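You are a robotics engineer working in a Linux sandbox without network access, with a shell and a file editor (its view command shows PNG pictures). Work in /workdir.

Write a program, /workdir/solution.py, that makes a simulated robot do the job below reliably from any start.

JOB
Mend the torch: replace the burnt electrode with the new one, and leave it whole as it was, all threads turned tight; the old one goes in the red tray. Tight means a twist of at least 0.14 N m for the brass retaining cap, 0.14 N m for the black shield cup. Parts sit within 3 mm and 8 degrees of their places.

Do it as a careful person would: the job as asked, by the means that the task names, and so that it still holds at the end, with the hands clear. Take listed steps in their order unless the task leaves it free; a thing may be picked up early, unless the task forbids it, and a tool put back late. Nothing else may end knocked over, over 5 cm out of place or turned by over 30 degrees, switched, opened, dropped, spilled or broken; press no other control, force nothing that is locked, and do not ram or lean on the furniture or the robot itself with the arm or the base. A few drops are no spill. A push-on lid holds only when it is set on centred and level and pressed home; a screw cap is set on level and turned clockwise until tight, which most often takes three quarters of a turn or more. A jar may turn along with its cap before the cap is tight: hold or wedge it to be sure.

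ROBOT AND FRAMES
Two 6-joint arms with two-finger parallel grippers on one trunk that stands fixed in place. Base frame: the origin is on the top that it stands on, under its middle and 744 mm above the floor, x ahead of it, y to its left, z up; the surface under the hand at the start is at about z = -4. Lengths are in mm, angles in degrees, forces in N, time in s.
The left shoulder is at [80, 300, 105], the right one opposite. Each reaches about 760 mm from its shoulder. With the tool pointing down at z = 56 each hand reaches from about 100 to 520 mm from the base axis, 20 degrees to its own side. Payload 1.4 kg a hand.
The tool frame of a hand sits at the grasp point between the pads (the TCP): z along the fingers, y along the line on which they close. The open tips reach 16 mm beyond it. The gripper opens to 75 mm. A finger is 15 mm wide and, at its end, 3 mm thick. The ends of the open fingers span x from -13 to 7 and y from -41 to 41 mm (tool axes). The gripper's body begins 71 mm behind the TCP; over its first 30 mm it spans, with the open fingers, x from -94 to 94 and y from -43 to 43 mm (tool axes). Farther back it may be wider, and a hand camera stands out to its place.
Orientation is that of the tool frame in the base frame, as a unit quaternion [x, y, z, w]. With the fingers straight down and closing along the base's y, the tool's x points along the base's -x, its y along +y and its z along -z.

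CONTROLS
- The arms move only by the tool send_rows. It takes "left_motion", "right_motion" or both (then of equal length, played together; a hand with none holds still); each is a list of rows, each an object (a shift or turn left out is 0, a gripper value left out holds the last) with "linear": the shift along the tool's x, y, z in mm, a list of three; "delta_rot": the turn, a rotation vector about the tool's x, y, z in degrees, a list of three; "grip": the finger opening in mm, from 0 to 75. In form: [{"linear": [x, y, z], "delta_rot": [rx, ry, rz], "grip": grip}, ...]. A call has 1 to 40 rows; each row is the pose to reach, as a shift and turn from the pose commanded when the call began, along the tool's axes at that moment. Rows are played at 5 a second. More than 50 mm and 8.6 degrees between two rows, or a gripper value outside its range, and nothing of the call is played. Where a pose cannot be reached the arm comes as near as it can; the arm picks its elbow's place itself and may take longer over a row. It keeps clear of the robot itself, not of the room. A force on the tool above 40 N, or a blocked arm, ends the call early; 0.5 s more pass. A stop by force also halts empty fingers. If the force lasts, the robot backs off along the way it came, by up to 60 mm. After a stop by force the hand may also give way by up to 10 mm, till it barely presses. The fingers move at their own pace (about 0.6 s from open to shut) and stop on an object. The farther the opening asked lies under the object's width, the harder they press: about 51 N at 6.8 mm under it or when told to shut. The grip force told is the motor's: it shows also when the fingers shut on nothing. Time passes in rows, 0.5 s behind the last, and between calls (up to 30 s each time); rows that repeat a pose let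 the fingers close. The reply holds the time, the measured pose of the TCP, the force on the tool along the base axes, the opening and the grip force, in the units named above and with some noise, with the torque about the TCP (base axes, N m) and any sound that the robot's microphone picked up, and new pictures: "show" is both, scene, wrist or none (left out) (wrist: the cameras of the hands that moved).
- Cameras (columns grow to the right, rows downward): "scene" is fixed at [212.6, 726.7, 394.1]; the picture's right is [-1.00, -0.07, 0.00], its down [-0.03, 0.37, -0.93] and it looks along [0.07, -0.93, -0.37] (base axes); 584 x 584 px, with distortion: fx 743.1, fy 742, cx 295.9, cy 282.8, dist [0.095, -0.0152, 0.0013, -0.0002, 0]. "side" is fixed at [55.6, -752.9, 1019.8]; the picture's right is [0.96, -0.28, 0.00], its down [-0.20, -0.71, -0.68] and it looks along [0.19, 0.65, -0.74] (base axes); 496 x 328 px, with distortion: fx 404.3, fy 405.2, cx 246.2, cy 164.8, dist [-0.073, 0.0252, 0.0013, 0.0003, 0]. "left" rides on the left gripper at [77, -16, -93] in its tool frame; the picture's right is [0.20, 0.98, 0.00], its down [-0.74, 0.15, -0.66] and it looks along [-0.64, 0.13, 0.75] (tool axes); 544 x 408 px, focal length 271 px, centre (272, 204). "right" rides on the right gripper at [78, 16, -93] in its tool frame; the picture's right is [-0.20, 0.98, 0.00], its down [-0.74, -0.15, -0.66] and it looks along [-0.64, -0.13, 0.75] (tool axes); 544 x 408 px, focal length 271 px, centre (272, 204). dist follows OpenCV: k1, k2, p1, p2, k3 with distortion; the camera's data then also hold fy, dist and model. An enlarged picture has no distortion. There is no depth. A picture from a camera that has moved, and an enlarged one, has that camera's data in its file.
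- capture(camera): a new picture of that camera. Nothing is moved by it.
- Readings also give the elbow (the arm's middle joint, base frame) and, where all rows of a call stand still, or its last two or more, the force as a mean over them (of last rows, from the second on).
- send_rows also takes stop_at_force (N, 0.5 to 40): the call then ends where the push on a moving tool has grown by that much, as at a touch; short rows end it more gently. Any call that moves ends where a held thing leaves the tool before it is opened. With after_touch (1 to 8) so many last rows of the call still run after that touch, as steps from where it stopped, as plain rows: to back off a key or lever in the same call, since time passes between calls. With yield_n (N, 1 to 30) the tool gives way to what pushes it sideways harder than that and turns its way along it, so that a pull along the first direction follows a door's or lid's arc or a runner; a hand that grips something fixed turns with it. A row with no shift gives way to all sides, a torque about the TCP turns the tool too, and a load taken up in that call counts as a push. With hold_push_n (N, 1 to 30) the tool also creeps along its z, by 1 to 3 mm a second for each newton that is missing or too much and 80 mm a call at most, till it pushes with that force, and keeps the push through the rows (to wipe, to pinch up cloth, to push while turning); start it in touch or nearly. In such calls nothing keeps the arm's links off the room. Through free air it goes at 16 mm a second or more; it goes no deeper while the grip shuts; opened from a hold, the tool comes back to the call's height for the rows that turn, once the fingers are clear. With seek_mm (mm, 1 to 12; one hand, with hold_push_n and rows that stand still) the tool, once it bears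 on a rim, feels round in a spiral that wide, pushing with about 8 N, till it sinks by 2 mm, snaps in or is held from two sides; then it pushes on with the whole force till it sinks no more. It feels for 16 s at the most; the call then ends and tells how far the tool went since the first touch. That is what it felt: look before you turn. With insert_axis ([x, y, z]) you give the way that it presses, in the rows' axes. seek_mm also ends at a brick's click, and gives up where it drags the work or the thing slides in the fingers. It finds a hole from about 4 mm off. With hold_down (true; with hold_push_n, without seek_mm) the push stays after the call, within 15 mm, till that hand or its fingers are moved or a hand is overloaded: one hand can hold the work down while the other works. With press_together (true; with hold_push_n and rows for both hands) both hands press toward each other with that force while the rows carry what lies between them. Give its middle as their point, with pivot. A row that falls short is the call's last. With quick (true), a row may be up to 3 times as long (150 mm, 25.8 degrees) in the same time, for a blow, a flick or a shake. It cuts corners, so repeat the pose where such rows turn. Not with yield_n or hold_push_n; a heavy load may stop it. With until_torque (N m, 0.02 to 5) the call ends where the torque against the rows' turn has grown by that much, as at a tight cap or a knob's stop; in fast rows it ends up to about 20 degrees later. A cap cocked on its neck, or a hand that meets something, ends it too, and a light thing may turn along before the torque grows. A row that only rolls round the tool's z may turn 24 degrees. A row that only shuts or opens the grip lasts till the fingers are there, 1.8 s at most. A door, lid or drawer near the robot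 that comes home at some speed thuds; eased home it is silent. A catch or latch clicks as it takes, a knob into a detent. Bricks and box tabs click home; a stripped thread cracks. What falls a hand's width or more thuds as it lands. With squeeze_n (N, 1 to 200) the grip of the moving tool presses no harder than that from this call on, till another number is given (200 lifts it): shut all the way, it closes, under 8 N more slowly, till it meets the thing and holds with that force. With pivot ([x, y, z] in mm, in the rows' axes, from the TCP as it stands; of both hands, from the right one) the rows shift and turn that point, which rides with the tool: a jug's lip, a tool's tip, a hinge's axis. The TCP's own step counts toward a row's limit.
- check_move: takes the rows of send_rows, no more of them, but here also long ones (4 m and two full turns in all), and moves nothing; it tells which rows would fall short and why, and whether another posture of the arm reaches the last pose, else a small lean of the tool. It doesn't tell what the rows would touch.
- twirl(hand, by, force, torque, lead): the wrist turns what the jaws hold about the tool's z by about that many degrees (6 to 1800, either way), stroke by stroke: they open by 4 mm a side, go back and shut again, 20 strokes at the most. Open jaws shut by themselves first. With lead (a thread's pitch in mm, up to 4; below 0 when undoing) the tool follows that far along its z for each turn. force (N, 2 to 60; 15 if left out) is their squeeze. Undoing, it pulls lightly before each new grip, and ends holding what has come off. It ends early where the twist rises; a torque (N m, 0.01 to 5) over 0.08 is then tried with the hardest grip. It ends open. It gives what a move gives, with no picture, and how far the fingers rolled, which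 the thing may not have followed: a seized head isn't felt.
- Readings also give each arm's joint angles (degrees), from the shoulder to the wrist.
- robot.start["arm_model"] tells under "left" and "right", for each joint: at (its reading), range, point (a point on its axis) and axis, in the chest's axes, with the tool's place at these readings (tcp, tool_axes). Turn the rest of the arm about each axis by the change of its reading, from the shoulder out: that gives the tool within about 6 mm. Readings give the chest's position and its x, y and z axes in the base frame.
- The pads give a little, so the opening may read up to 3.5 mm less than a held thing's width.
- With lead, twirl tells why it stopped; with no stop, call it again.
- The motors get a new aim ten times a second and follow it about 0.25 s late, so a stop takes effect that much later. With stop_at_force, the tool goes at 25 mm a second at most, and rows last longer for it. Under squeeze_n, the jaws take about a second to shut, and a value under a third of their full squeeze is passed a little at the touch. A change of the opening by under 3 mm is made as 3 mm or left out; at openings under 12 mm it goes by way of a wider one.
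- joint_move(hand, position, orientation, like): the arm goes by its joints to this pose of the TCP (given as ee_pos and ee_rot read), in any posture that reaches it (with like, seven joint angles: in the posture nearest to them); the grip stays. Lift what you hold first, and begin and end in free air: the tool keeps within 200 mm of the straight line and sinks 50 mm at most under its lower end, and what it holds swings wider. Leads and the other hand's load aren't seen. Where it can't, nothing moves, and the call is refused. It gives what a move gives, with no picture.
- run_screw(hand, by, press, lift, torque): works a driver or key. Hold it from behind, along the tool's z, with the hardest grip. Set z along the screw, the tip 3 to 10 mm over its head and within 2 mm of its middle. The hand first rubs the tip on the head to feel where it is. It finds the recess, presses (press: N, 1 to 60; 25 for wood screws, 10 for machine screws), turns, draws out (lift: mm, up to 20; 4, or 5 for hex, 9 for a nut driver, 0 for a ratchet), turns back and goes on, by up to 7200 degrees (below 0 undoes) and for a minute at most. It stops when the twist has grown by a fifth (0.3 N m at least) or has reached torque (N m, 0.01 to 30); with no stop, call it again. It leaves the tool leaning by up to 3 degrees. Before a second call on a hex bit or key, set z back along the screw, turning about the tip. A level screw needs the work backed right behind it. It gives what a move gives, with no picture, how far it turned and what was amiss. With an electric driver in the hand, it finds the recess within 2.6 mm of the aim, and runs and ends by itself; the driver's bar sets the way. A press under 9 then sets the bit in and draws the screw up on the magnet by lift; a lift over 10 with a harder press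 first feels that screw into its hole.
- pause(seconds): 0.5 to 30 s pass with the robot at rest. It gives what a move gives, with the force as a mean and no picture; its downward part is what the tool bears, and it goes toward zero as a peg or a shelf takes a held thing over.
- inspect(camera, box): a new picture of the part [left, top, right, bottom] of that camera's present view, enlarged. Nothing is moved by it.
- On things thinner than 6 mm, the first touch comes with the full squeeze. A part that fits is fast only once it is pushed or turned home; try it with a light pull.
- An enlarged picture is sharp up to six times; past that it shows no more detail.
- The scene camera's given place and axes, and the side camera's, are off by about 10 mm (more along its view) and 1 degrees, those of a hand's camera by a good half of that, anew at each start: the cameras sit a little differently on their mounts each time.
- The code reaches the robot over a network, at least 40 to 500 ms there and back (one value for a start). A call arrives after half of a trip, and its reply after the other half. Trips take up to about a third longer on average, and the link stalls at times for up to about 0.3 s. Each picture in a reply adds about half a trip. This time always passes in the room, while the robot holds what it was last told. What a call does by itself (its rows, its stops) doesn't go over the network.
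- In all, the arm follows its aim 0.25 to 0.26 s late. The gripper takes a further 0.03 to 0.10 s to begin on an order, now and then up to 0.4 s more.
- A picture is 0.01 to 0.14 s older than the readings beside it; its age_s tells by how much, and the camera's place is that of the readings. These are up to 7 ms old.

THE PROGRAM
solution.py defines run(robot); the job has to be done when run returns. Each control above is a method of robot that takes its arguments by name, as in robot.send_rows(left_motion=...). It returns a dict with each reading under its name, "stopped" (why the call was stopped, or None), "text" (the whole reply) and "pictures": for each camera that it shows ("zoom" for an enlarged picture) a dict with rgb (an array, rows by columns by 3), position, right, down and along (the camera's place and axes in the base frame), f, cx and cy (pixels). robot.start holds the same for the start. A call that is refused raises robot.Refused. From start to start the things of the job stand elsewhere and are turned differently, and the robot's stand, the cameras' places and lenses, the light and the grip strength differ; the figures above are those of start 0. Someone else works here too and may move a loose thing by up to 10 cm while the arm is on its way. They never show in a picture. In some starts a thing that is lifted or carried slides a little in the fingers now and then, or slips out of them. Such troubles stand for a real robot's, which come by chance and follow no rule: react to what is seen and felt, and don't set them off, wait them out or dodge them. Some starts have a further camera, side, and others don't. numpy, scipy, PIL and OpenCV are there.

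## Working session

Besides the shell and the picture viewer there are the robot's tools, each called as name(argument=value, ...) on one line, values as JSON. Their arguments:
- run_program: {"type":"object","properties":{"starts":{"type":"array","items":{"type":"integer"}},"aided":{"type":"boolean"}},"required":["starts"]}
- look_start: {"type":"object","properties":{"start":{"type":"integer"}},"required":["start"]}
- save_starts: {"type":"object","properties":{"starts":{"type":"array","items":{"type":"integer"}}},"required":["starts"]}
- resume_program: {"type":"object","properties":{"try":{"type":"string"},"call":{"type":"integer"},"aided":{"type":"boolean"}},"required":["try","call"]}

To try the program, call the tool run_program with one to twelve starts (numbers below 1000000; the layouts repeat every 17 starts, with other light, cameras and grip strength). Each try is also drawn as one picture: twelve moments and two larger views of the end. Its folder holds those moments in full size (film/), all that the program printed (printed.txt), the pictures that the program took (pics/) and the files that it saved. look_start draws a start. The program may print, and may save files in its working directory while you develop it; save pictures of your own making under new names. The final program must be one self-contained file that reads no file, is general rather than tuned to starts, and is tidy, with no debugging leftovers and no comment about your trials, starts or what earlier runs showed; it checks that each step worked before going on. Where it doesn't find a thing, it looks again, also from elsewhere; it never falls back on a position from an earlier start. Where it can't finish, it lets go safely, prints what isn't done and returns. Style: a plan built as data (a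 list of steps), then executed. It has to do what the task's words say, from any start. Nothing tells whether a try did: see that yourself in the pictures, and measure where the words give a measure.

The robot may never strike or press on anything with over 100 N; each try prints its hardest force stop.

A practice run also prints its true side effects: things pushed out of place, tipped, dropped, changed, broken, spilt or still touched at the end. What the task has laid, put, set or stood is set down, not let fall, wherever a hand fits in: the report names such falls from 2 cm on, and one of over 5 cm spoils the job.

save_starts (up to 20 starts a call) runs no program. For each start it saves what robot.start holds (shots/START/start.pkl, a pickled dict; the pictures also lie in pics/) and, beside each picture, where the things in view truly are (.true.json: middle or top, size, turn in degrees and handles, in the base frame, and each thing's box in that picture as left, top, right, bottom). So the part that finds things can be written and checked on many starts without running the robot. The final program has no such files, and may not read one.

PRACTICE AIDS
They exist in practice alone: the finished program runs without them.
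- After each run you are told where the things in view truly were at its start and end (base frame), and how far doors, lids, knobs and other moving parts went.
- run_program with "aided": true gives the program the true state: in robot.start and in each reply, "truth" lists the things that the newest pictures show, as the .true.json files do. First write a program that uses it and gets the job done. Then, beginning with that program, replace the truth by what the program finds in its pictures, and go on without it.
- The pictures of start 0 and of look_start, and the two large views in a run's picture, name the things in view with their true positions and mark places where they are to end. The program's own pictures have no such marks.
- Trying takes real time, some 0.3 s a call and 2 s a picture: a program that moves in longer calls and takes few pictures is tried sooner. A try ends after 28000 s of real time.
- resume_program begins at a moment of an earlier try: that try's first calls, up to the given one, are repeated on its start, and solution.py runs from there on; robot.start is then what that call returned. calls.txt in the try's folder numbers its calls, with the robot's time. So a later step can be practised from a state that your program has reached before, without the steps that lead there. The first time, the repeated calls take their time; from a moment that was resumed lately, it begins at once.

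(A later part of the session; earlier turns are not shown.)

View /workdir/v/a.png

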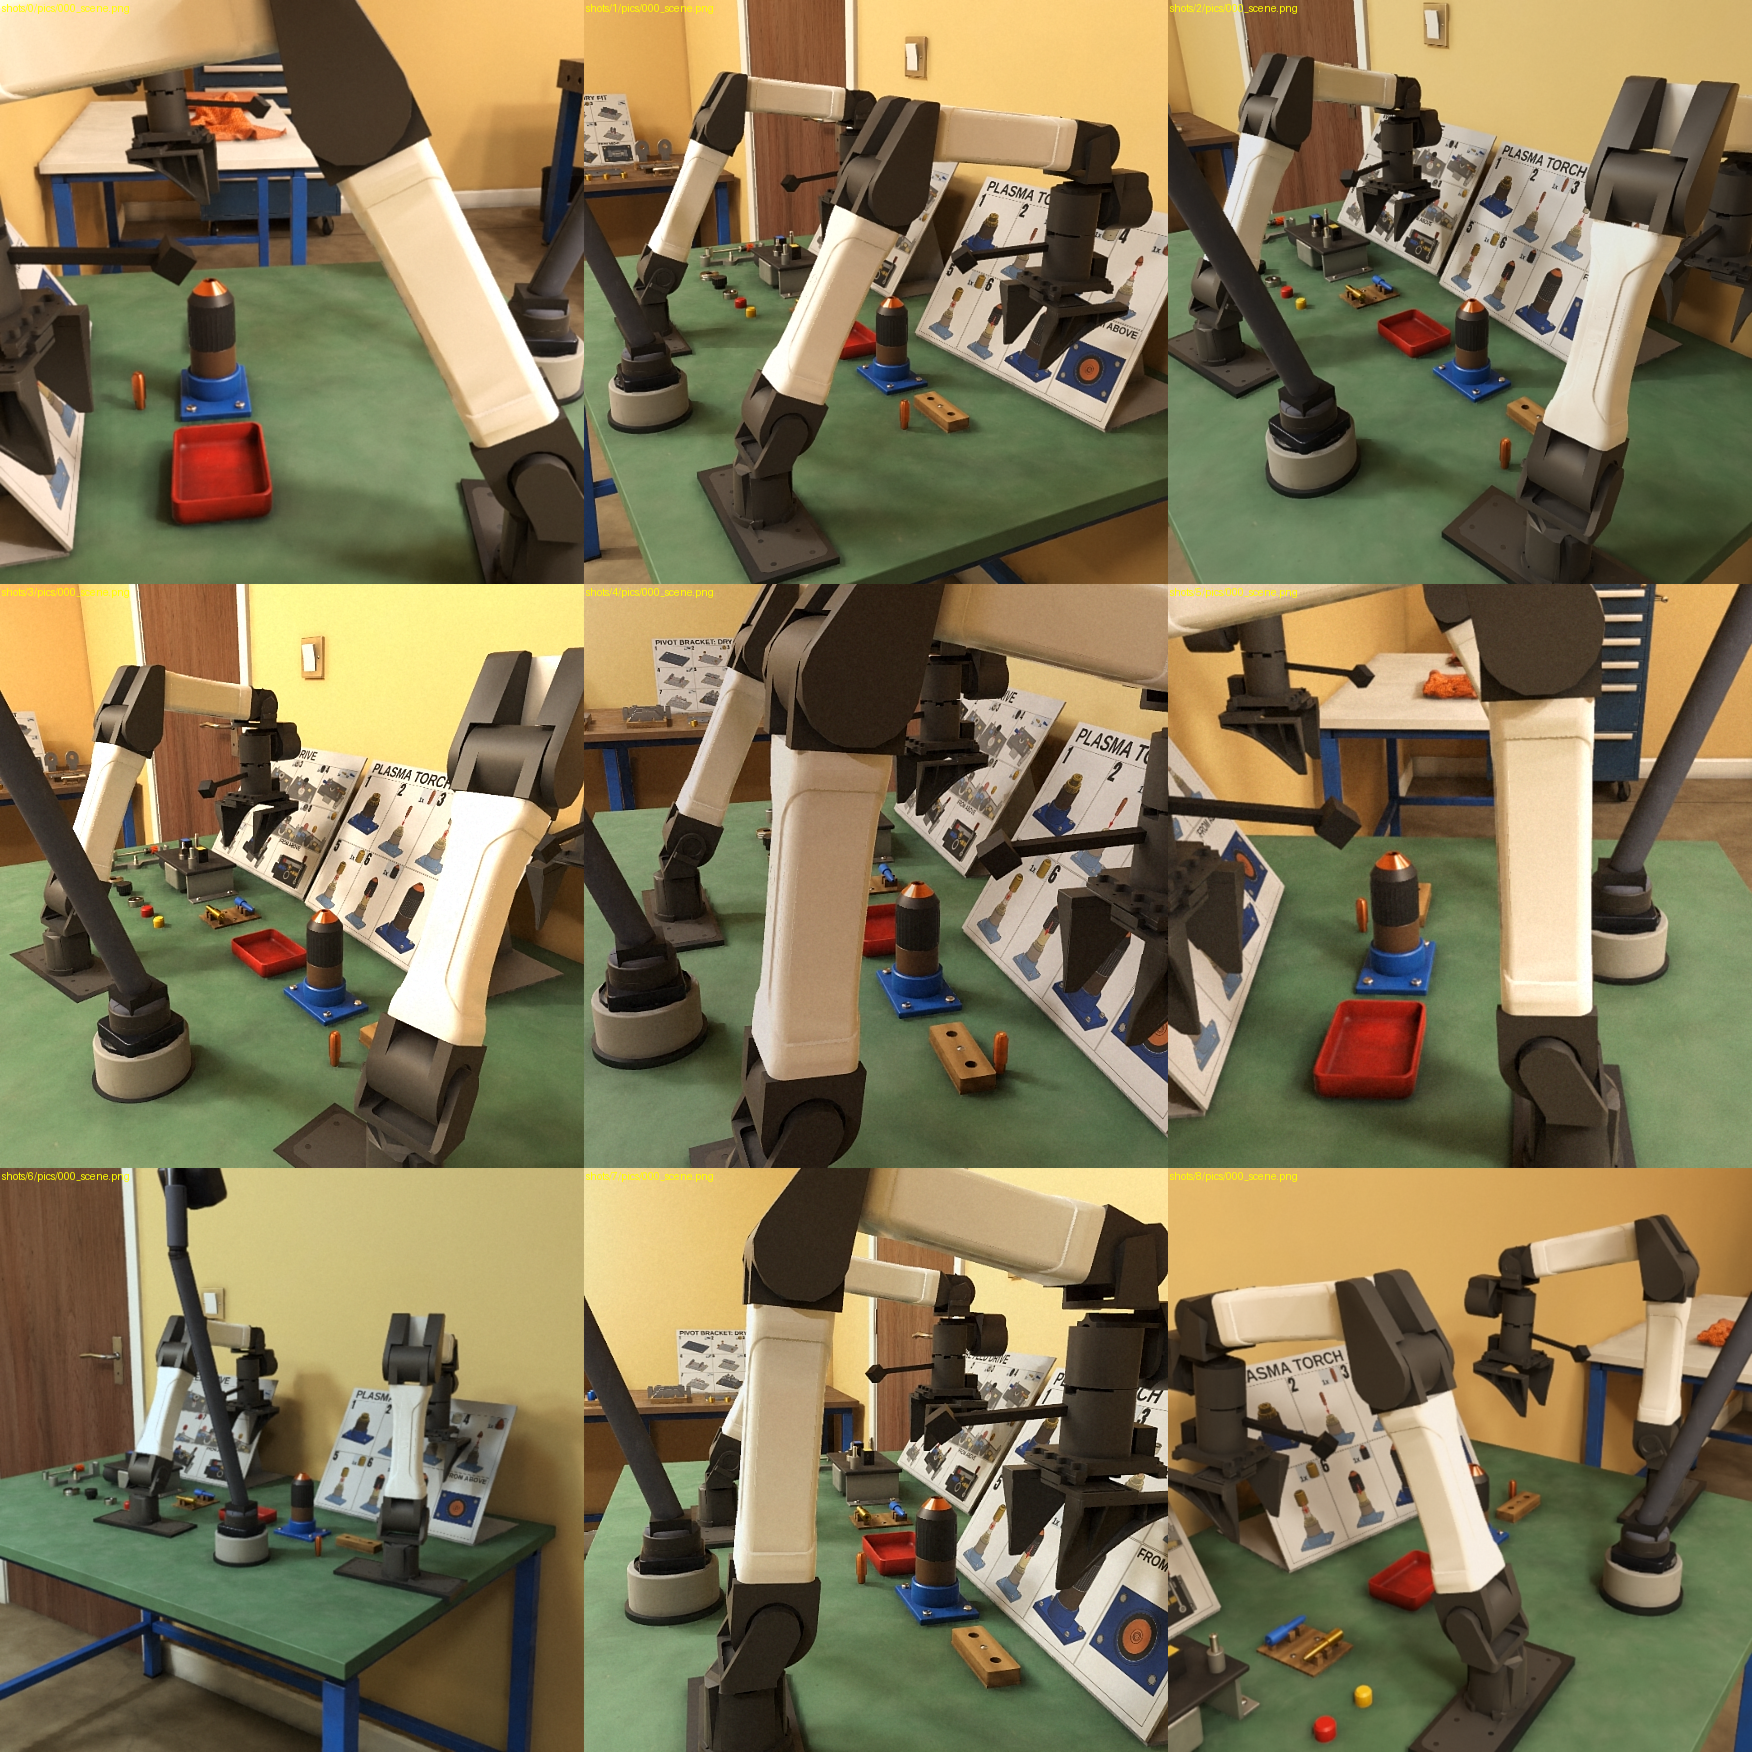

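View /workdir/v/b.png

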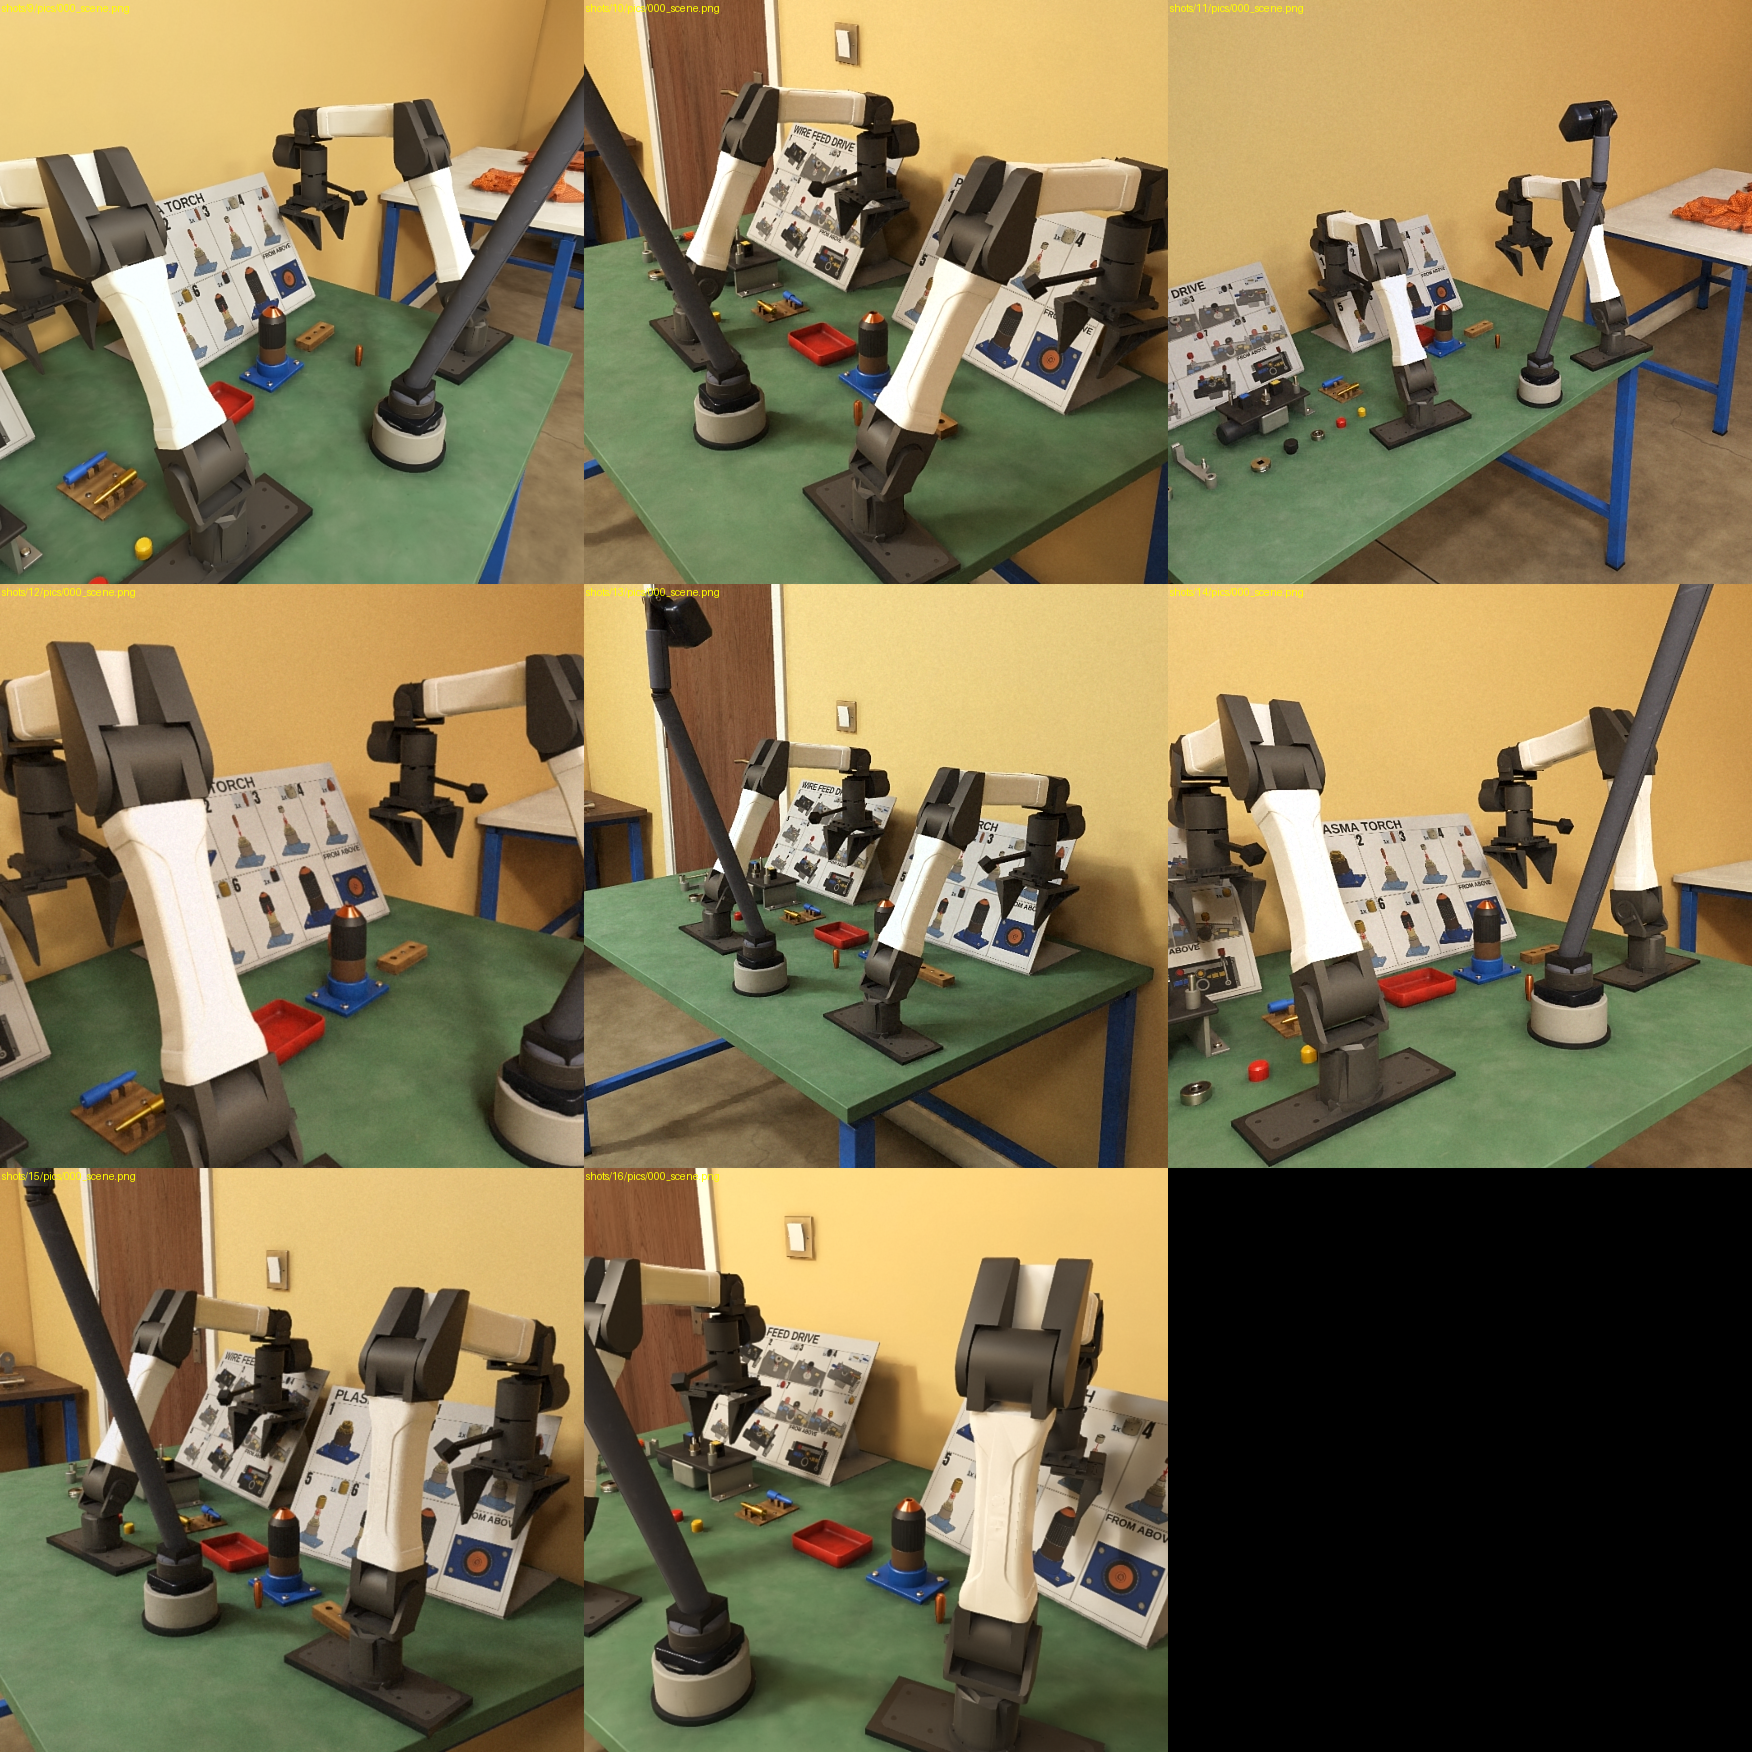

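```bash
cd /workdir; python3 -c "
import json,pickle,glob
for s in range(17):
    d=pickle.load(open(f'shots/{s}/start.pkl','rb'))
    t=json.load(open(f'shots/{s}/pics/000_scene.true.json'))['things']
    print('==',s,list(d['pictures']),d['left_ee_pos'],d['right_ee_pos'],d['pictures']['scene']['position'],d['pictures']['scene']['rgb'].shape,d['pictures']['scene']['f'],d['pictures']['left']['rgb'].shape,d['pictures']['left']['f'])
    for x in t: print('   ',x['name'],x.get('centre',x.get('top')),x['size'],x['yaw'],x.get('tilt'),x.get('foot_top_z'),x.get('box'))
"; python3 -c "import cv2,scipy,numpy;print(cv2.__version__,scipy.__version__,numpy.__version__)"; python3 -c "import matplotlib"
```

```text
== 0 ['scene', 'right', 'left', 'side'] [399.4, 297.4, 112.3] [399.5, -297.9, 130.5] [212.6 726.7 394.1] (584, 584, 3) 743.1 (408, 544, 3) 271.2
    new electrode [409.0, 85.0, 16.0] [13.0, 13.0, 40.0] -2.0 0 [-4.0, 36.0] [132, 371, 147, 410]
    black shield cup [338.0, 55.0, 92.0] [48.0, 48.0, 68.0] -79.0 0 [58.0, 126.0] [187, 278, 236, 353]
    red tray [308.0, 202.0, 0.0] [100.0, 70.0] -79.0 None None None
    blue inlet guide [326.0, 392.0, 14.0] [15.0, 15.0, 60.0] -168.0 90 [6.0, 21.0] None
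    red tray [308.0, 202.0, 8.0] [110.0, 80.0, 24.0] -79.0 0 [-4.0, 20.0] [171, 422, 272, 525]
    brass outlet guide [266.0, 384.0, 14.0] [15.0, 15.0, 60.0] 12.0 90 [6.0, 21.0] None
    torch leaflet [556.0, 120.0, 129.0] [420.0, 193.0, 265.0] -74.0 0 [-4.0, 261.0] [-11, 217, 92, 569]
    yellow axle cap [172.0, 398.0, 4.0] [18.0, 18.0, 16.0] 101.0 0 [-4.0, 12.0] None
    red pivot cap [160.0, 457.0, 4.0] [22.0, 22.0, 16.0] 101.0 0 [-4.0, 12.0] None
    feed drive leaflet [499.0, 638.0, 129.0] [420.0, 193.0, 265.0] -79.0 0 [-4.0, 261.0] None
== 1 ['scene', 'right', 'left', 'side'] [398.7, 297.1, 131.7] [399.0, -297.8, 130.9] [ -158.6 -1041.8   495. ] (584, 584, 3) 788.1 (408, 544, 3) 271.2
    new electrode [290.0, -190.0, 13.0] [13.0, 13.0, 40.0] -6.0 0 [-7.0, 33.0] [316, 399, 326, 430]
    black shield cup [347.0, -43.0, 89.0] [48.0, 48.0, 68.0] -89.0 0 [55.0, 123.0] [292, 296, 324, 347]
    red tray [344.0, 107.0, -3.0] [100.0, 70.0] -89.0 None None None
    blue inlet guide [395.0, 292.0, 11.0] [15.0, 15.0, 60.0] -179.0 90 [3.0, 18.0] None
    brass outlet guide [334.0, 294.0, 11.0] [15.0, 15.0, 60.0] 1.0 90 [3.0, 18.0] None
    yellow axle cap [244.0, 325.0, 1.0] [18.0, 18.0, 16.0] 91.0 0 [-7.0, 9.0] [162, 307, 172, 317]
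    red pivot cap [242.0, 385.0, 1.0] [22.0, 22.0, 16.0] 91.0 0 [-7.0, 9.0] [151, 298, 163, 308]
    red tray [344.0, 107.0, 5.0] [110.0, 80.0, 24.0] -89.0 0 [-7.0, 17.0] [255, 320, 292, 360]
    pressure roller [241.0, 450.0, -1.0] [30.0, 30.0, 12.0] -89.0 0 [-7.0, 5.0] [139, 289, 154, 299]
    torch leaflet [589.0, -94.0, 125.0] [420.0, 193.0, 265.0] -83.0 0 [-7.0, 258.0] [331, 175, 599, 434]
    feed drive leaflet [609.0, 503.0, 125.0] [420.0, 193.0, 265.0] -89.0 0 [-7.0, 258.0] [224, 162, 376, 299]
    black roll knob [239.0, 520.0, 5.0] [30.0, 30.0, 24.0] 91.0 0 [-7.0, 17.0] [128, 275, 143, 289]
    square-bored drive roll [238.0, 595.0, -1.0] [40.0, 40.0, 12.0] -89.0 0 [-7.0, 5.0] [116, 271, 135, 281]
    pressure arm [319.0, 689.0, 12.0] [149.0, 37.0, 39.0] 1.0 0 [-7.0, 32.0] [116, 242, 181, 267]
== 2 ['scene', 'right', 'left', 'side'] [399.8, 297.7, 113.7] [397.2, -298.2, 129.5] [-337.1 -506.4  511. ] (584, 584, 3) 615.6 (408, 544, 3) 271.2
    new electrode [141.0, -178.0, 13.0] [13.0, 13.0, 40.0] 21.0 0 [-7.0, 33.0] [331, 438, 343, 469]
    black shield cup [261.0, -30.0, 89.0] [48.0, 48.0, 68.0] -102.0 0 [55.0, 123.0] [287, 298, 321, 351]
    red tray [292.0, 116.0, -3.0] [100.0, 70.0] -102.0 None None None
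    blue inlet guide [384.0, 284.0, 11.0] [15.0, 15.0, 60.0] 168.0 90 [3.0, 18.0] [204, 276, 225, 290]
    brass outlet guide [326.0, 300.0, 11.0] [15.0, 15.0, 60.0] -12.0 90 [3.0, 18.0] [177, 285, 198, 301]
    yellow axle cap [245.0, 351.0, 1.0] [18.0, 18.0, 16.0] 78.0 0 [-7.0, 9.0] [127, 298, 139, 310]
    red pivot cap [257.0, 410.0, 1.0] [22.0, 22.0, 16.0] 78.0 0 [-7.0, 9.0] [113, 286, 126, 298]
    red tray [292.0, 116.0, 5.0] [110.0, 80.0, 24.0] -102.0 0 [-7.0, 17.0] [210, 309, 283, 358]
    pressure roller [271.0, 474.0, -1.0] [30.0, 30.0, 12.0] -102.0 0 [-7.0, 5.0] [97, 276, 113, 288]
    feed drive leaflet [641.0, 441.0, 125.0] [420.0, 193.0, 265.0] -102.0 0 [-7.0, 258.0] [169, 113, 329, 276]
    black roll knob [285.0, 542.0, 5.0] [30.0, 30.0, 24.0] 78.0 0 [-7.0, 17.0] [89, 259, 98, 275]
    torch leaflet [517.0, -2.0, 125.0] [420.0, 193.0, 265.0] -104.0 0 [-7.0, 258.0] [271, 139, 515, 368]
    pressure arm [401.0, 689.0, 12.0] [149.0, 37.0, 39.0] -12.0 0 [-7.0, 32.0] [94, 217, 128, 245]
== 3 ['scene', 'right', 'left', 'side'] [398.6, 298.0, 126.7] [398.8, -297.4, 130.7] [-311.8 -561.   426.6] (584, 584, 3) 598.5 (408, 544, 3) 271.2
    new electrode [149.0, -149.0, 20.0] [13.0, 13.0, 40.0] 161.0 0 [0.0, 40.0] [329, 447, 341, 483]
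    black shield cup [241.0, -51.0, 96.0] [48.0, 48.0, 68.0] -103.0 0 [62.0, 130.0] [306, 325, 343, 384]
    red tray [276.0, 95.0, 4.0] [100.0, 70.0] -103.0 None None None
    blue inlet guide [372.0, 260.0, 18.0] [15.0, 15.0, 60.0] 167.0 90 [10.0, 25.0] [234, 313, 254, 327]
    brass outlet guide [315.0, 278.0, 18.0] [15.0, 15.0, 60.0] -13.0 90 [10.0, 25.0] [206, 321, 225, 337]
    yellow axle cap [235.0, 331.0, 8.0] [18.0, 18.0, 16.0] 77.0 0 [0.0, 16.0] [153, 333, 165, 344]
    red pivot cap [249.0, 389.0, 8.0] [22.0, 22.0, 16.0] 77.0 0 [0.0, 16.0] [141, 321, 154, 333]
    pressure roller [264.0, 453.0, 6.0] [30.0, 30.0, 12.0] -103.0 0 [0.0, 12.0] [127, 312, 145, 324]
    feed drive leaflet [633.0, 411.0, 132.0] [420.0, 193.0, 265.0] -103.0 0 [0.0, 265.0] [211, 162, 368, 318]
    red tray [276.0, 95.0, 12.0] [110.0, 80.0, 24.0] -103.0 0 [0.0, 24.0] [231, 344, 306, 394]
    black roll knob [280.0, 521.0, 12.0] [30.0, 30.0, 24.0] 77.0 0 [0.0, 24.0] [116, 297, 132, 312]
    torch leaflet [506.0, -16.0, 132.0] [420.0, 193.0, 265.0] -108.0 0 [0.0, 265.0] [305, 174, 564, 416]
    square-bored drive roll [297.0, 594.0, 6.0] [40.0, 40.0, 12.0] -103.0 0 [0.0, 12.0] [108, 292, 124, 303]
    pressure arm [400.0, 664.0, 19.0] [149.0, 37.0, 39.0] -13.0 0 [0.0, 39.0] [111, 260, 170, 288]
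== 4 ['scene', 'right', 'left', 'side'] [398.9, 297.4, 129.9] [308.9, -297.8, 129.5] [  -5.6 -701.5  398.8] (584, 584, 3) 761.7 (408, 544, 3) 271.2
    new electrode [296.0, -177.0, 13.0] [13.0, 13.0, 40.0] -150.0 0 [-7.0, 33.0] [409, 447, 425, 490]
    black shield cup [282.0, -13.0, 89.0] [48.0, 48.0, 68.0] -96.0 0 [55.0, 123.0] [311, 297, 356, 367]
    red tray [297.0, 136.0, -3.0] [100.0, 70.0] -96.0 None None None
    blue inlet guide [369.0, 313.0, 11.0] [15.0, 15.0, 60.0] 175.0 90 [3.0, 18.0] [294, 280, 311, 298]
    brass outlet guide [310.0, 323.0, 11.0] [15.0, 15.0, 60.0] -6.0 90 [3.0, 18.0] None
    yellow axle cap [224.0, 364.0, 1.0] [18.0, 18.0, 16.0] 84.0 0 [-7.0, 9.0] None
    red tray [297.0, 136.0, 5.0] [110.0, 80.0, 24.0] -96.0 0 [-7.0, 17.0] [278, 319, 311, 374]
    red pivot cap [229.0, 424.0, 1.0] [22.0, 22.0, 16.0] 84.0 0 [-7.0, 9.0] None
    torch leaflet [484.0, -97.0, 125.0] [420.0, 193.0, 265.0] -93.0 0 [-7.0, 258.0] [378, 137, 602, 554]
    pressure roller [236.0, 489.0, -1.0] [30.0, 30.0, 12.0] -96.0 0 [-7.0, 5.0] None
    feed drive leaflet [607.0, 497.0, 125.0] [420.0, 193.0, 265.0] -96.0 0 [-7.0, 258.0] [310, 102, 483, 294]
    black roll knob [243.0, 558.0, 5.0] [30.0, 30.0, 24.0] 84.0 0 [-7.0, 17.0] [178, 249, 188, 266]
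    square-bored drive roll [250.0, 633.0, -1.0] [40.0, 40.0, 12.0] -96.0 0 [-7.0, 5.0] [172, 243, 187, 256]
    pressure arm [342.0, 717.0, 12.0] [149.0, 37.0, 39.0] -6.0 0 [-7.0, 32.0] [182, 225, 188, 239]
== 5 ['scene', 'right', 'left', 'side'] [306.4, 298.1, 135.7] [398.3, -297.9, 130.7] [102.  761.4 425.6] (584, 584, 3) 788.1 (408, 544, 3) 271.2
    new electrode [280.0, -43.0, 16.0] [13.0, 13.0, 40.0] -109.0 0 [-4.0, 36.0] [187, 314, 201, 348]
    black shield cup [226.0, 40.0, 92.0] [48.0, 48.0, 68.0] -89.0 0 [58.0, 126.0] [201, 267, 252, 343]
    red tray [223.0, 190.0, 0.0] [100.0, 70.0] -89.0 None None None
    blue inlet guide [274.0, 374.0, 14.0] [15.0, 15.0, 60.0] -179.0 90 [6.0, 21.0] None
    brass outlet guide [214.0, 376.0, 14.0] [15.0, 15.0, 60.0] 1.0 90 [6.0, 21.0] None
    red tray [223.0, 190.0, 8.0] [110.0, 80.0, 24.0] -89.0 0 [-4.0, 20.0] [145, 415, 258, 517]
    torch leaflet [465.0, 74.0, 128.0] [420.0, 193.0, 265.0] -81.0 0 [-4.0, 261.0] [-9, 143, 116, 535]
    feed drive leaflet [488.0, 586.0, 128.0] [420.0, 193.0, 265.0] -89.0 0 [-4.0, 261.0] None
    black roll knob [118.0, 602.0, 8.0] [30.0, 30.0, 24.0] 91.0 0 [-4.0, 20.0] None
    square-bored drive roll [117.0, 677.0, 2.0] [40.0, 40.0, 12.0] -89.0 0 [-4.0, 8.0] None
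== 6 ['scene', 'right', 'left', 'side'] [398.5, 297.4, 130.9] [299.9, -242.2, 130.7] [-1174.1  -845.6   516.8] (584, 584, 3) 788.1 (408, 544, 3) 271.2
    new electrode [83.0, -119.0, 13.0] [13.0, 13.0, 40.0] -75.0 0 [-7.0, 33.0] [315, 367, 321, 389]
    black shield cup [184.0, -22.0, 89.0] [48.0, 48.0, 68.0] -96.0 0 [55.0, 123.0] [291, 304, 314, 340]
    red tray [199.0, 127.0, -3.0] [100.0, 70.0] -96.0 None None None
    torch leaflet [429.0, -160.0, 126.0] [420.0, 193.0, 265.0] -101.0 0 [-7.0, 259.0] [314, 219, 519, 379]
    blue inlet guide [273.0, 303.0, 11.0] [15.0, 15.0, 60.0] 174.0 90 [4.0, 19.0] [194, 321, 215, 330]
    brass outlet guide [213.0, 313.0, 11.0] [15.0, 15.0, 60.0] -6.0 90 [4.0, 19.0] [176, 328, 197, 336]
    feed drive leaflet [512.0, 486.0, 126.0] [420.0, 193.0, 265.0] -96.0 0 [-7.0, 259.0] [135, 204, 289, 321]
    red tray [199.0, 127.0, 5.0] [110.0, 80.0, 24.0] -96.0 0 [-7.0, 17.0] [219, 338, 277, 357]
    red pivot cap [134.0, 415.0, 1.0] [22.0, 22.0, 16.0] 84.0 0 [-7.0, 9.0] [124, 333, 130, 342]
    pressure roller [140.0, 480.0, -1.0] [30.0, 30.0, 12.0] -96.0 0 [-7.0, 5.0] [104, 329, 117, 337]
    black roll knob [148.0, 550.0, 5.0] [30.0, 30.0, 24.0] 84.0 0 [-7.0, 17.0] [85, 320, 98, 332]
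    square-bored drive roll [155.0, 624.0, -1.0] [40.0, 40.0, 12.0] -96.0 0 [-7.0, 5.0] [63, 319, 80, 328]
== 7 ['scene', 'right', 'left', 'side'] [398.7, 297.9, 123.5] [306.4, -297.6, 130.5] [  26.8 -795.2  327. ] (584, 584, 3) 688.3 (408, 544, 3) 271.2
    new electrode [225.0, 7.0, 13.0] [13.0, 13.0, 40.0] -27.0 0 [-7.0, 33.0] [272, 384, 283, 416]
    black shield cup [293.0, -80.0, 89.0] [48.0, 48.0, 68.0] -90.0 0 [55.0, 123.0] [331, 328, 373, 394]
    red tray [292.0, 70.0, -3.0] [100.0, 70.0] -90.0 None None None
    blue inlet guide [346.0, 254.0, 11.0] [15.0, 15.0, 60.0] -180.0 90 [3.0, 18.0] [305, 334, 321, 349]
    brass outlet guide [286.0, 257.0, 11.0] [15.0, 15.0, 60.0] 0.0 90 [3.0, 18.0] [272, 338, 288, 353]
    torch leaflet [457.0, -161.0, 125.0] [420.0, 193.0, 265.0] -89.0 0 [-7.0, 258.0] [371, 199, 604, 580]
    feed drive leaflet [564.0, 462.0, 125.0] [420.0, 193.0, 265.0] -90.0 0 [-7.0, 258.0] [313, 181, 473, 348]
    yellow axle cap [196.0, 290.0, 1.0] [18.0, 18.0, 16.0] 90.0 0 [-7.0, 9.0] None
    red pivot cap [196.0, 350.0, 1.0] [22.0, 22.0, 16.0] 90.0 0 [-7.0, 9.0] None
    pressure roller [195.0, 415.0, -1.0] [30.0, 30.0, 12.0] -90.0 0 [-7.0, 5.0] None
    red tray [292.0, 70.0, 5.0] [110.0, 80.0, 24.0] -90.0 0 [-7.0, 17.0] [279, 363, 332, 409]
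    pressure arm [278.0, 652.0, 12.0] [149.0, 37.0, 39.0] 0.0 0 [-7.0, 32.0] [235, 283, 264, 303]
== 8 ['scene', 'right', 'left', 'side'] [397.3, 297.9, 132.5] [305.4, -297.5, 130.9] [-272.6  952.1  561.2] (584, 584, 3) 788.1 (408, 544, 3) 271.2
    new electrode [282.0, -175.0, 11.0] [13.0, 13.0, 40.0] -135.0 0 [-9.0, 31.0] [340, 311, 348, 332]
    black shield cup [264.0, -9.0, 87.0] [48.0, 48.0, 68.0] -93.0 0 [53.0, 121.0] [300, 295, 321, 344]
    red tray [272.0, 140.0, -5.0] [100.0, 70.0] -93.0 None None None
    blue inlet guide [337.0, 320.0, 9.0] [15.0, 15.0, 60.0] 177.0 90 [1.0, 16.0] [97, 447, 138, 478]
    brass outlet guide [277.0, 327.0, 9.0] [15.0, 15.0, 60.0] -3.0 90 [1.0, 16.0] [134, 460, 175, 493]
    red tray [272.0, 140.0, 3.0] [110.0, 80.0, 24.0] -93.0 0 [-9.0, 15.0] [200, 382, 267, 443]
    yellow axle cap [189.0, 365.0, -1.0] [18.0, 18.0, 16.0] 87.0 0 [-9.0, 7.0] [186, 518, 204, 540]
    red pivot cap [192.0, 425.0, -1.0] [22.0, 22.0, 16.0] 87.0 0 [-9.0, 7.0] [145, 548, 169, 575]
    feed drive leaflet [566.0, 515.0, 123.0] [420.0, 193.0, 265.0] -93.0 0 [-9.0, 256.0] [-8, 319, 54, 477]
    pressure roller [195.0, 490.0, -3.0] [30.0, 30.0, 12.0] -93.0 0 [-9.0, 3.0] None
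    torch leaflet [493.0, -30.0, 123.0] [420.0, 193.0, 265.0] -103.0 0 [-9.0, 256.0] [48, 175, 312, 405]
    black roll knob [199.0, 560.0, 3.0] [30.0, 30.0, 24.0] 87.0 0 [-9.0, 15.0] None
    square-bored drive roll [203.0, 635.0, -3.0] [40.0, 40.0, 12.0] -93.0 0 [-9.0, 3.0] None
== 9 ['scene', 'right', 'left', 'side'] [399.2, 297.8, 108.6] [398.7, -297.7, 130.6] [-306.   565.1  525.3] (584, 584, 3) 543.1 (408, 544, 3) 271.2
    new electrode [175.0, -117.0, 11.0] [13.0, 13.0, 40.0] -71.0 0 [-9.0, 31.0] [354, 345, 363, 367]
    black shield cup [269.0, 8.0, 87.0] [48.0, 48.0, 68.0] -82.0 0 [53.0, 121.0] [258, 305, 286, 349]
    red tray [247.0, 157.0, -5.0] [100.0, 70.0] -82.0 None None None
    blue inlet guide [274.0, 346.0, 9.0] [15.0, 15.0, 60.0] -171.0 90 [1.0, 16.0] [63, 451, 107, 486]
    brass outlet guide [215.0, 341.0, 9.0] [15.0, 15.0, 60.0] 9.0 90 [1.0, 16.0] [92, 468, 137, 505]
    red tray [247.0, 157.0, 3.0] [110.0, 80.0, 24.0] -82.0 0 [-9.0, 15.0] [207, 381, 254, 425]
    torch leaflet [482.0, -50.0, 123.0] [420.0, 193.0, 265.0] -83.0 0 [-9.0, 256.0] [103, 171, 315, 369]
    feed drive leaflet [460.0, 583.0, 123.0] [420.0, 193.0, 265.0] -82.0 0 [-9.0, 256.0] [-10, 353, 36, 465]
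    yellow axle cap [121.0, 360.0, -1.0] [18.0, 18.0, 16.0] 98.0 0 [-9.0, 7.0] [134, 537, 153, 560]
    red pivot cap [112.0, 420.0, -1.0] [22.0, 22.0, 16.0] 98.0 0 [-9.0, 7.0] [86, 577, 109, 590]
    pressure roller [102.0, 484.0, -3.0] [30.0, 30.0, 12.0] -82.0 0 [-9.0, 3.0] None
    black roll knob [92.0, 553.0, 3.0] [30.0, 30.0, 24.0] 98.0 0 [-9.0, 15.0] None
== 10 ['scene', 'right', 'left', 'side'] [398.7, 297.9, 131.0] [399.3, -298.5, 130.5] [-383.4 -953.9  658.5] (584, 584, 3) 788.1 (408, 544, 3) 271.2
    new electrode [160.0, -95.0, 12.0] [13.0, 13.0, 40.0] -61.0 0 [-8.0, 32.0] [270, 400, 279, 426]
    black shield cup [243.0, -10.0, 88.0] [48.0, 48.0, 68.0] -86.0 0 [54.0, 122.0] [274, 311, 304, 358]
    red tray [234.0, 139.0, -4.0] [100.0, 70.0] -86.0 None None None
    blue inlet guide [277.0, 325.0, 10.0] [15.0, 15.0, 60.0] -176.0 90 [3.0, 18.0] [199, 291, 219, 305]
    brass outlet guide [217.0, 326.0, 10.0] [15.0, 15.0, 60.0] 4.0 90 [3.0, 18.0] [173, 300, 193, 315]
    red tray [234.0, 139.0, 4.0] [110.0, 80.0, 24.0] -86.0 0 [-8.0, 16.0] [204, 322, 272, 367]
    feed drive leaflet [482.0, 546.0, 125.0] [420.0, 193.0, 265.0] -86.0 0 [-8.0, 258.0] [162, 122, 329, 293]
    torch leaflet [516.0, -31.0, 125.0] [420.0, 193.0, 265.0] -86.0 0 [-8.0, 258.0] [307, 172, 557, 416]
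    yellow axle cap [125.0, 353.0, 0.0] [18.0, 18.0, 16.0] 94.0 0 [-8.0, 8.0] [129, 312, 137, 323]
    black roll knob [112.0, 547.0, 4.0] [30.0, 30.0, 24.0] 94.0 0 [-8.0, 16.0] [80, 277, 89, 290]
== 11 ['scene', 'right', 'left', 'side'] [398.5, 297.4, 131.0] [398.2, -298.0, 131.0] [-1257.   1093.7   970.5] (584, 584, 3) 788.1 (408, 544, 3) 271.2
    new electrode [264.0, -73.0, 10.0] [13.0, 13.0, 40.0] 117.0 0 [-10.0, 30.0] [327, 334, 332, 348]
    black shield cup [348.0, 45.0, 87.0] [48.0, 48.0, 68.0] -78.0 0 [53.0, 121.0] [266, 303, 284, 331]
    red tray [426.0, 86.0, -6.0] [100.0, 70.0] 108.0 None None None
    blue inlet guide [331.0, 382.0, 8.0] [15.0, 15.0, 60.0] -168.0 90 [1.0, 16.0] [154, 376, 176, 388]
    brass outlet guide [272.0, 374.0, 8.0] [15.0, 15.0, 60.0] 12.0 90 [1.0, 16.0] [169, 382, 191, 395]
    red tray [426.0, 86.0, 2.0] [110.0, 80.0, 24.0] 108.0 0 [-10.0, 14.0] [247, 325, 267, 348]
    yellow axle cap [177.0, 387.0, -2.0] [18.0, 18.0, 16.0] 102.0 0 [-10.0, 6.0] [190, 407, 198, 417]
    torch leaflet [598.0, 72.0, 123.0] [420.0, 193.0, 265.0] -80.0 0 [-10.0, 256.0] [143, 214, 295, 354]
    red pivot cap [164.0, 445.0, -2.0] [22.0, 22.0, 16.0] 102.0 0 [-10.0, 6.0] [168, 417, 178, 429]
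    feed drive leaflet [501.0, 631.0, 123.0] [420.0, 193.0, 265.0] -78.0 0 [-10.0, 256.0] [-8, 261, 136, 434]
    pressure roller [151.0, 509.0, -4.0] [30.0, 30.0, 12.0] -78.0 0 [-10.0, 2.0] [142, 429, 157, 441]
    black roll knob [136.0, 577.0, 2.0] [30.0, 30.0, 24.0] 102.0 0 [-10.0, 14.0] [115, 438, 131, 455]
== 12 ['scene', 'right', 'left', 'side'] [398.4, 297.8, 134.2] [398.4, -297.8, 130.8] [-271.4  509.9  410.8] (584, 584, 3) 637.6 (408, 544, 3) 271.2
    new electrode [424.0, -98.0, 13.0] [13.0, 13.0, 40.0] -86.0 0 [-7.0, 33.0] [328, 348, 330, 373]
    black shield cup [314.0, -30.0, 89.0] [48.0, 48.0, 68.0] -78.0 0 [55.0, 123.0] [330, 320, 367, 377]
    red tray [283.0, 117.0, -3.0] [100.0, 70.0] -78.0 None None None
    blue inlet guide [300.0, 307.0, 11.0] [15.0, 15.0, 60.0] -168.0 90 [4.0, 19.0] [79, 487, 137, 525]
    brass outlet guide [241.0, 299.0, 11.0] [15.0, 15.0, 60.0] 12.0 90 [4.0, 19.0] [114, 508, 165, 548]
    red tray [283.0, 117.0, 5.0] [110.0, 80.0, 24.0] -78.0 0 [-7.0, 17.0] [250, 415, 325, 482]
    feed drive leaflet [473.0, 554.0, 126.0] [420.0, 193.0, 265.0] -78.0 0 [-7.0, 258.0] [-12, 317, 52, 502]
    torch leaflet [570.0, -80.0, 126.0] [420.0, 193.0, 265.0] -84.0 0 [-7.0, 258.0] [130, 177, 390, 393]
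    red pivot cap [134.0, 372.0, 1.0] [22.0, 22.0, 16.0] 102.0 0 [-7.0, 9.0] None
    pressure roller [121.0, 435.0, -1.0] [30.0, 30.0, 12.0] -78.0 0 [-7.0, 5.0] None
== 13 ['scene', 'right', 'left', 'side'] [398.8, 297.7, 131.1] [398.8, -297.7, 130.4] [ -706.8 -1253.2   608.3] (584, 584, 3) 788.1 (408, 544, 3) 271.2
    new electrode [165.0, -18.0, 15.0] [13.0, 13.0, 40.0] 56.0 0 [-5.0, 35.0] [249, 365, 256, 385]
    black shield cup [275.0, -42.0, 91.0] [48.0, 48.0, 68.0] -87.0 0 [57.0, 125.0] [290, 315, 311, 350]
    red tray [268.0, 108.0, -1.0] [100.0, 70.0] -87.0 None None None
    blue inlet guide [314.0, 293.0, 13.0] [15.0, 15.0, 60.0] -177.0 90 [5.0, 20.0] [220, 320, 237, 329]
    brass outlet guide [254.0, 295.0, 13.0] [15.0, 15.0, 60.0] 3.0 90 [5.0, 20.0] [200, 325, 217, 335]
    feed drive leaflet [522.0, 511.0, 127.0] [420.0, 193.0, 265.0] -87.0 0 [-5.0, 260.0] [180, 195, 313, 322]
    torch leaflet [513.0, -69.0, 127.0] [420.0, 193.0, 265.0] -83.0 0 [-5.0, 260.0] [305, 233, 497, 392]
    red tray [268.0, 108.0, 7.0] [110.0, 80.0, 24.0] -87.0 0 [-5.0, 19.0] [230, 338, 285, 366]
    yellow axle cap [162.0, 323.0, 3.0] [18.0, 18.0, 16.0] 93.0 0 [-5.0, 11.0] None
    red pivot cap [159.0, 383.0, 3.0] [22.0, 22.0, 16.0] 93.0 0 [-5.0, 11.0] [150, 328, 159, 337]
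    square-bored drive roll [149.0, 593.0, 1.0] [40.0, 40.0, 12.0] -87.0 0 [-5.0, 7.0] [105, 309, 119, 318]
    pressure arm [228.0, 689.0, 14.0] [149.0, 37.0, 39.0] 3.0 0 [-5.0, 34.0] [96, 293, 123, 308]
== 14 ['scene', 'right', 'left', 'side'] [398.5, 297.9, 123.9] [306.4, -297.7, 130.6] [-457.5  606.8  325.3] (584, 584, 3) 576.1 (408, 544, 3) 271.2
    new electrode [108.0, -45.0, 15.0] [13.0, 13.0, 40.0] 85.0 0 [-5.0, 35.0] [357, 390, 365, 417]
    black shield cup [241.0, -86.0, 91.0] [48.0, 48.0, 68.0] -94.0 0 [57.0, 125.0] [305, 316, 332, 359]
    red tray [251.0, 63.0, -1.0] [100.0, 70.0] -94.0 None None None
    blue inlet guide [318.0, 242.0, 13.0] [15.0, 15.0, 60.0] 176.0 90 [6.0, 21.0] [99, 414, 127, 430]
    brass outlet guide [259.0, 250.0, 13.0] [15.0, 15.0, 60.0] -4.0 90 [6.0, 21.0] [114, 430, 130, 440]
    feed drive leaflet [551.0, 434.0, 128.0] [420.0, 193.0, 265.0] -94.0 0 [-5.0, 260.0] [-8, 242, 95, 421]
    yellow axle cap [171.0, 289.0, 3.0] [18.0, 18.0, 16.0] 86.0 0 [-5.0, 11.0] [133, 461, 149, 479]
    red pivot cap [175.0, 349.0, 3.0] [22.0, 22.0, 16.0] 86.0 0 [-5.0, 11.0] [80, 476, 101, 498]
    torch leaflet [457.0, -86.0, 128.0] [420.0, 193.0, 265.0] -90.0 0 [-5.0, 260.0] [153, 229, 349, 394]
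    pressure roller [180.0, 414.0, 1.0] [30.0, 30.0, 12.0] -94.0 0 [-5.0, 7.0] [12, 496, 45, 522]
    red tray [251.0, 63.0, 7.0] [110.0, 80.0, 24.0] -94.0 0 [-5.0, 19.0] [209, 384, 289, 424]
    pressure arm [279.0, 645.0, 15.0] [149.0, 37.0, 39.0] -4.0 0 [-5.0, 34.0] None
== 15 ['scene', 'right', 'left', 'side'] [399.6, 298.0, 114.5] [306.7, -297.8, 130.8] [-601.4 -831.4  497.3] (584, 584, 3) 788.1 (408, 544, 3) 271.2
    new electrode [98.0, -53.0, 11.0] [13.0, 13.0, 40.0] 37.0 0 [-9.0, 31.0] [254, 413, 263, 441]
    black shield cup [165.0, -38.0, 87.0] [48.0, 48.0, 68.0] -101.0 0 [53.0, 121.0] [268, 339, 300, 390]
    red tray [194.0, 109.0, -5.0] [100.0, 70.0] -101.0 None None None
    blue inlet guide [283.0, 278.0, 9.0] [15.0, 15.0, 60.0] 169.0 90 [1.0, 16.0] [201, 337, 220, 351]
    feed drive leaflet [538.0, 438.0, 124.0] [420.0, 193.0, 265.0] -101.0 0 [-9.0, 256.0] [175, 181, 330, 342]
    brass outlet guide [225.0, 293.0, 9.0] [15.0, 15.0, 60.0] -11.0 90 [1.0, 16.0] [178, 345, 193, 359]
    torch leaflet [391.0, -109.0, 124.0] [420.0, 193.0, 265.0] -86.0 0 [-9.0, 256.0] [290, 217, 564, 452]
    yellow axle cap [143.0, 343.0, -1.0] [18.0, 18.0, 16.0] 79.0 0 [-9.0, 7.0] [124, 355, 134, 366]
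    red pivot cap [155.0, 402.0, -1.0] [22.0, 22.0, 16.0] 79.0 0 [-9.0, 7.0] [119, 346, 123, 357]
    red tray [194.0, 109.0, 3.0] [110.0, 80.0, 24.0] -101.0 0 [-9.0, 15.0] [200, 364, 269, 405]
    pressure roller [167.0, 466.0, -3.0] [30.0, 30.0, 12.0] -101.0 0 [-9.0, 3.0] None
    black roll knob [181.0, 534.0, 3.0] [30.0, 30.0, 24.0] 79.0 0 [-9.0, 15.0] None
    square-bored drive roll [195.0, 608.0, -3.0] [40.0, 40.0, 12.0] -101.0 0 [-9.0, 3.0] [68, 319, 83, 331]
    pressure arm [295.0, 682.0, 10.0] [149.0, 37.0, 39.0] -11.0 0 [-9.0, 30.0] [65, 303, 84, 316]
== 16 ['scene', 'right', 'left', 'side'] [398.7, 297.4, 131.1] [305.7, -297.7, 131.1] [-435.5 -420.5  468.3] (584, 584, 3) 639.3 (408, 544, 3) 271.2
    new electrode [227.0, -193.0, 13.0] [13.0, 13.0, 40.0] -11.0 0 [-7.0, 33.0] [351, 425, 362, 456]
    black shield cup [296.0, -118.0, 89.0] [48.0, 48.0, 68.0] -105.0 0 [55.0, 123.0] [307, 329, 342, 385]
    red tray [335.0, 27.0, -3.0] [100.0, 70.0] -105.0 None None None
    brass outlet guide [379.0, 209.0, 11.0] [15.0, 15.0, 60.0] -15.0 90 [4.0, 19.0] [157, 334, 183, 350]
    red pivot cap [316.0, 322.0, 1.0] [22.0, 22.0, 16.0] 75.0 0 [-7.0, 9.0] [87, 342, 100, 355]
    torch leaflet [462.0, -286.0, 126.0] [420.0, 193.0, 265.0] -115.0 0 [-7.0, 258.0] [336, 216, 603, 483]
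    blue inlet guide [436.0, 190.0, 11.0] [15.0, 15.0, 60.0] 165.0 90 [4.0, 19.0] [182, 322, 209, 336]
    yellow axle cap [300.0, 264.0, 1.0] [18.0, 18.0, 16.0] 75.0 0 [-7.0, 9.0] [107, 351, 120, 365]
    pressure roller [333.0, 385.0, -1.0] [30.0, 30.0, 12.0] -105.0 0 [-7.0, 5.0] None
    black roll knob [351.0, 452.0, 5.0] [30.0, 30.0, 24.0] 75.0 0 [-7.0, 17.0] None
    square-bored drive roll [370.0, 525.0, -1.0] [40.0, 40.0, 12.0] -105.0 0 [-7.0, 5.0] [16, 311, 35, 325]
    feed drive leaflet [700.0, 333.0, 126.0] [420.0, 193.0, 265.0] -105.0 0 [-7.0, 258.0] [119, 156, 307, 319]
    red tray [335.0, 27.0, 5.0] [110.0, 80.0, 24.0] -105.0 0 [-7.0, 17.0] [208, 351, 289, 401]
    pressure arm [474.0, 592.0, 13.0] [149.0, 37.0, 39.0] -15.0 0 [-7.0, 32.0] [11, 270, 75, 307]
    orange-knobbed tensioner [515.0, 667.0, 3.0] [20.0, 125.0, 20.0] -105.0 0 [-7.0, 13.0] [14, 271, 60, 288]
4.12.0 1.16.1 2.3.5Traceback (most recent call last):
  File "<string>", line 1, in <module>
    import matplotlib
ModuleNotFoundError: No module named 'matplotlib'
```

```bash
cd /workdir; cat > solution.py <<'E'
import numpy as np
from PIL import Image
from scipy.spatial.transform import Rotation as R
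def run(robot):
    print([k for k in dir(robot) if not k.startswith('__')])
    r=robot.inspect(camera='scene',box=[190,170,400,380]); Image.fromarray(r['pictures']['zoom']['rgb']).save('z0.png')
    print({k:v for k,v in r['pictures']['zoom'].items() if k!='rgb'}, r['pictures']['zoom']['rgb'].shape)
    print(r['text']); print(r.keys())
    print(r.get('truth'))
    r=robot.inspect(camera='scene',box=[290,310,440,440]); Image.fromarray(r['pictures']['zoom']['rgb']).save('z1.png')
    r=robot.inspect(camera='scene',box=[215,185,315,285]); Image.fromarray(r['pictures']['zoom']['rgb']).save('z2.png')
    r=robot.inspect(camera='scene',box=[265,180,365,280]); Image.fromarray(r['pictures']['zoom']['rgb']).save('z3.png')
    r=robot.joint_move(hand='right',position=[330,-120,260],orientation=[0,1,0,0])
    print(r['text'])
    r=robot.capture(camera='right')
    print(r['text'])
    r=robot.inspect(camera='right',box=[0,0,272,204])
    print({k:v for k,v in r['pictures']['zoom'].items() if k!='rgb'}, r['pictures']['zoom']['rgb'].shape)
    r=robot.inspect(camera='right',box=[100,100,500,400])
E
```

```text
(no output)
```

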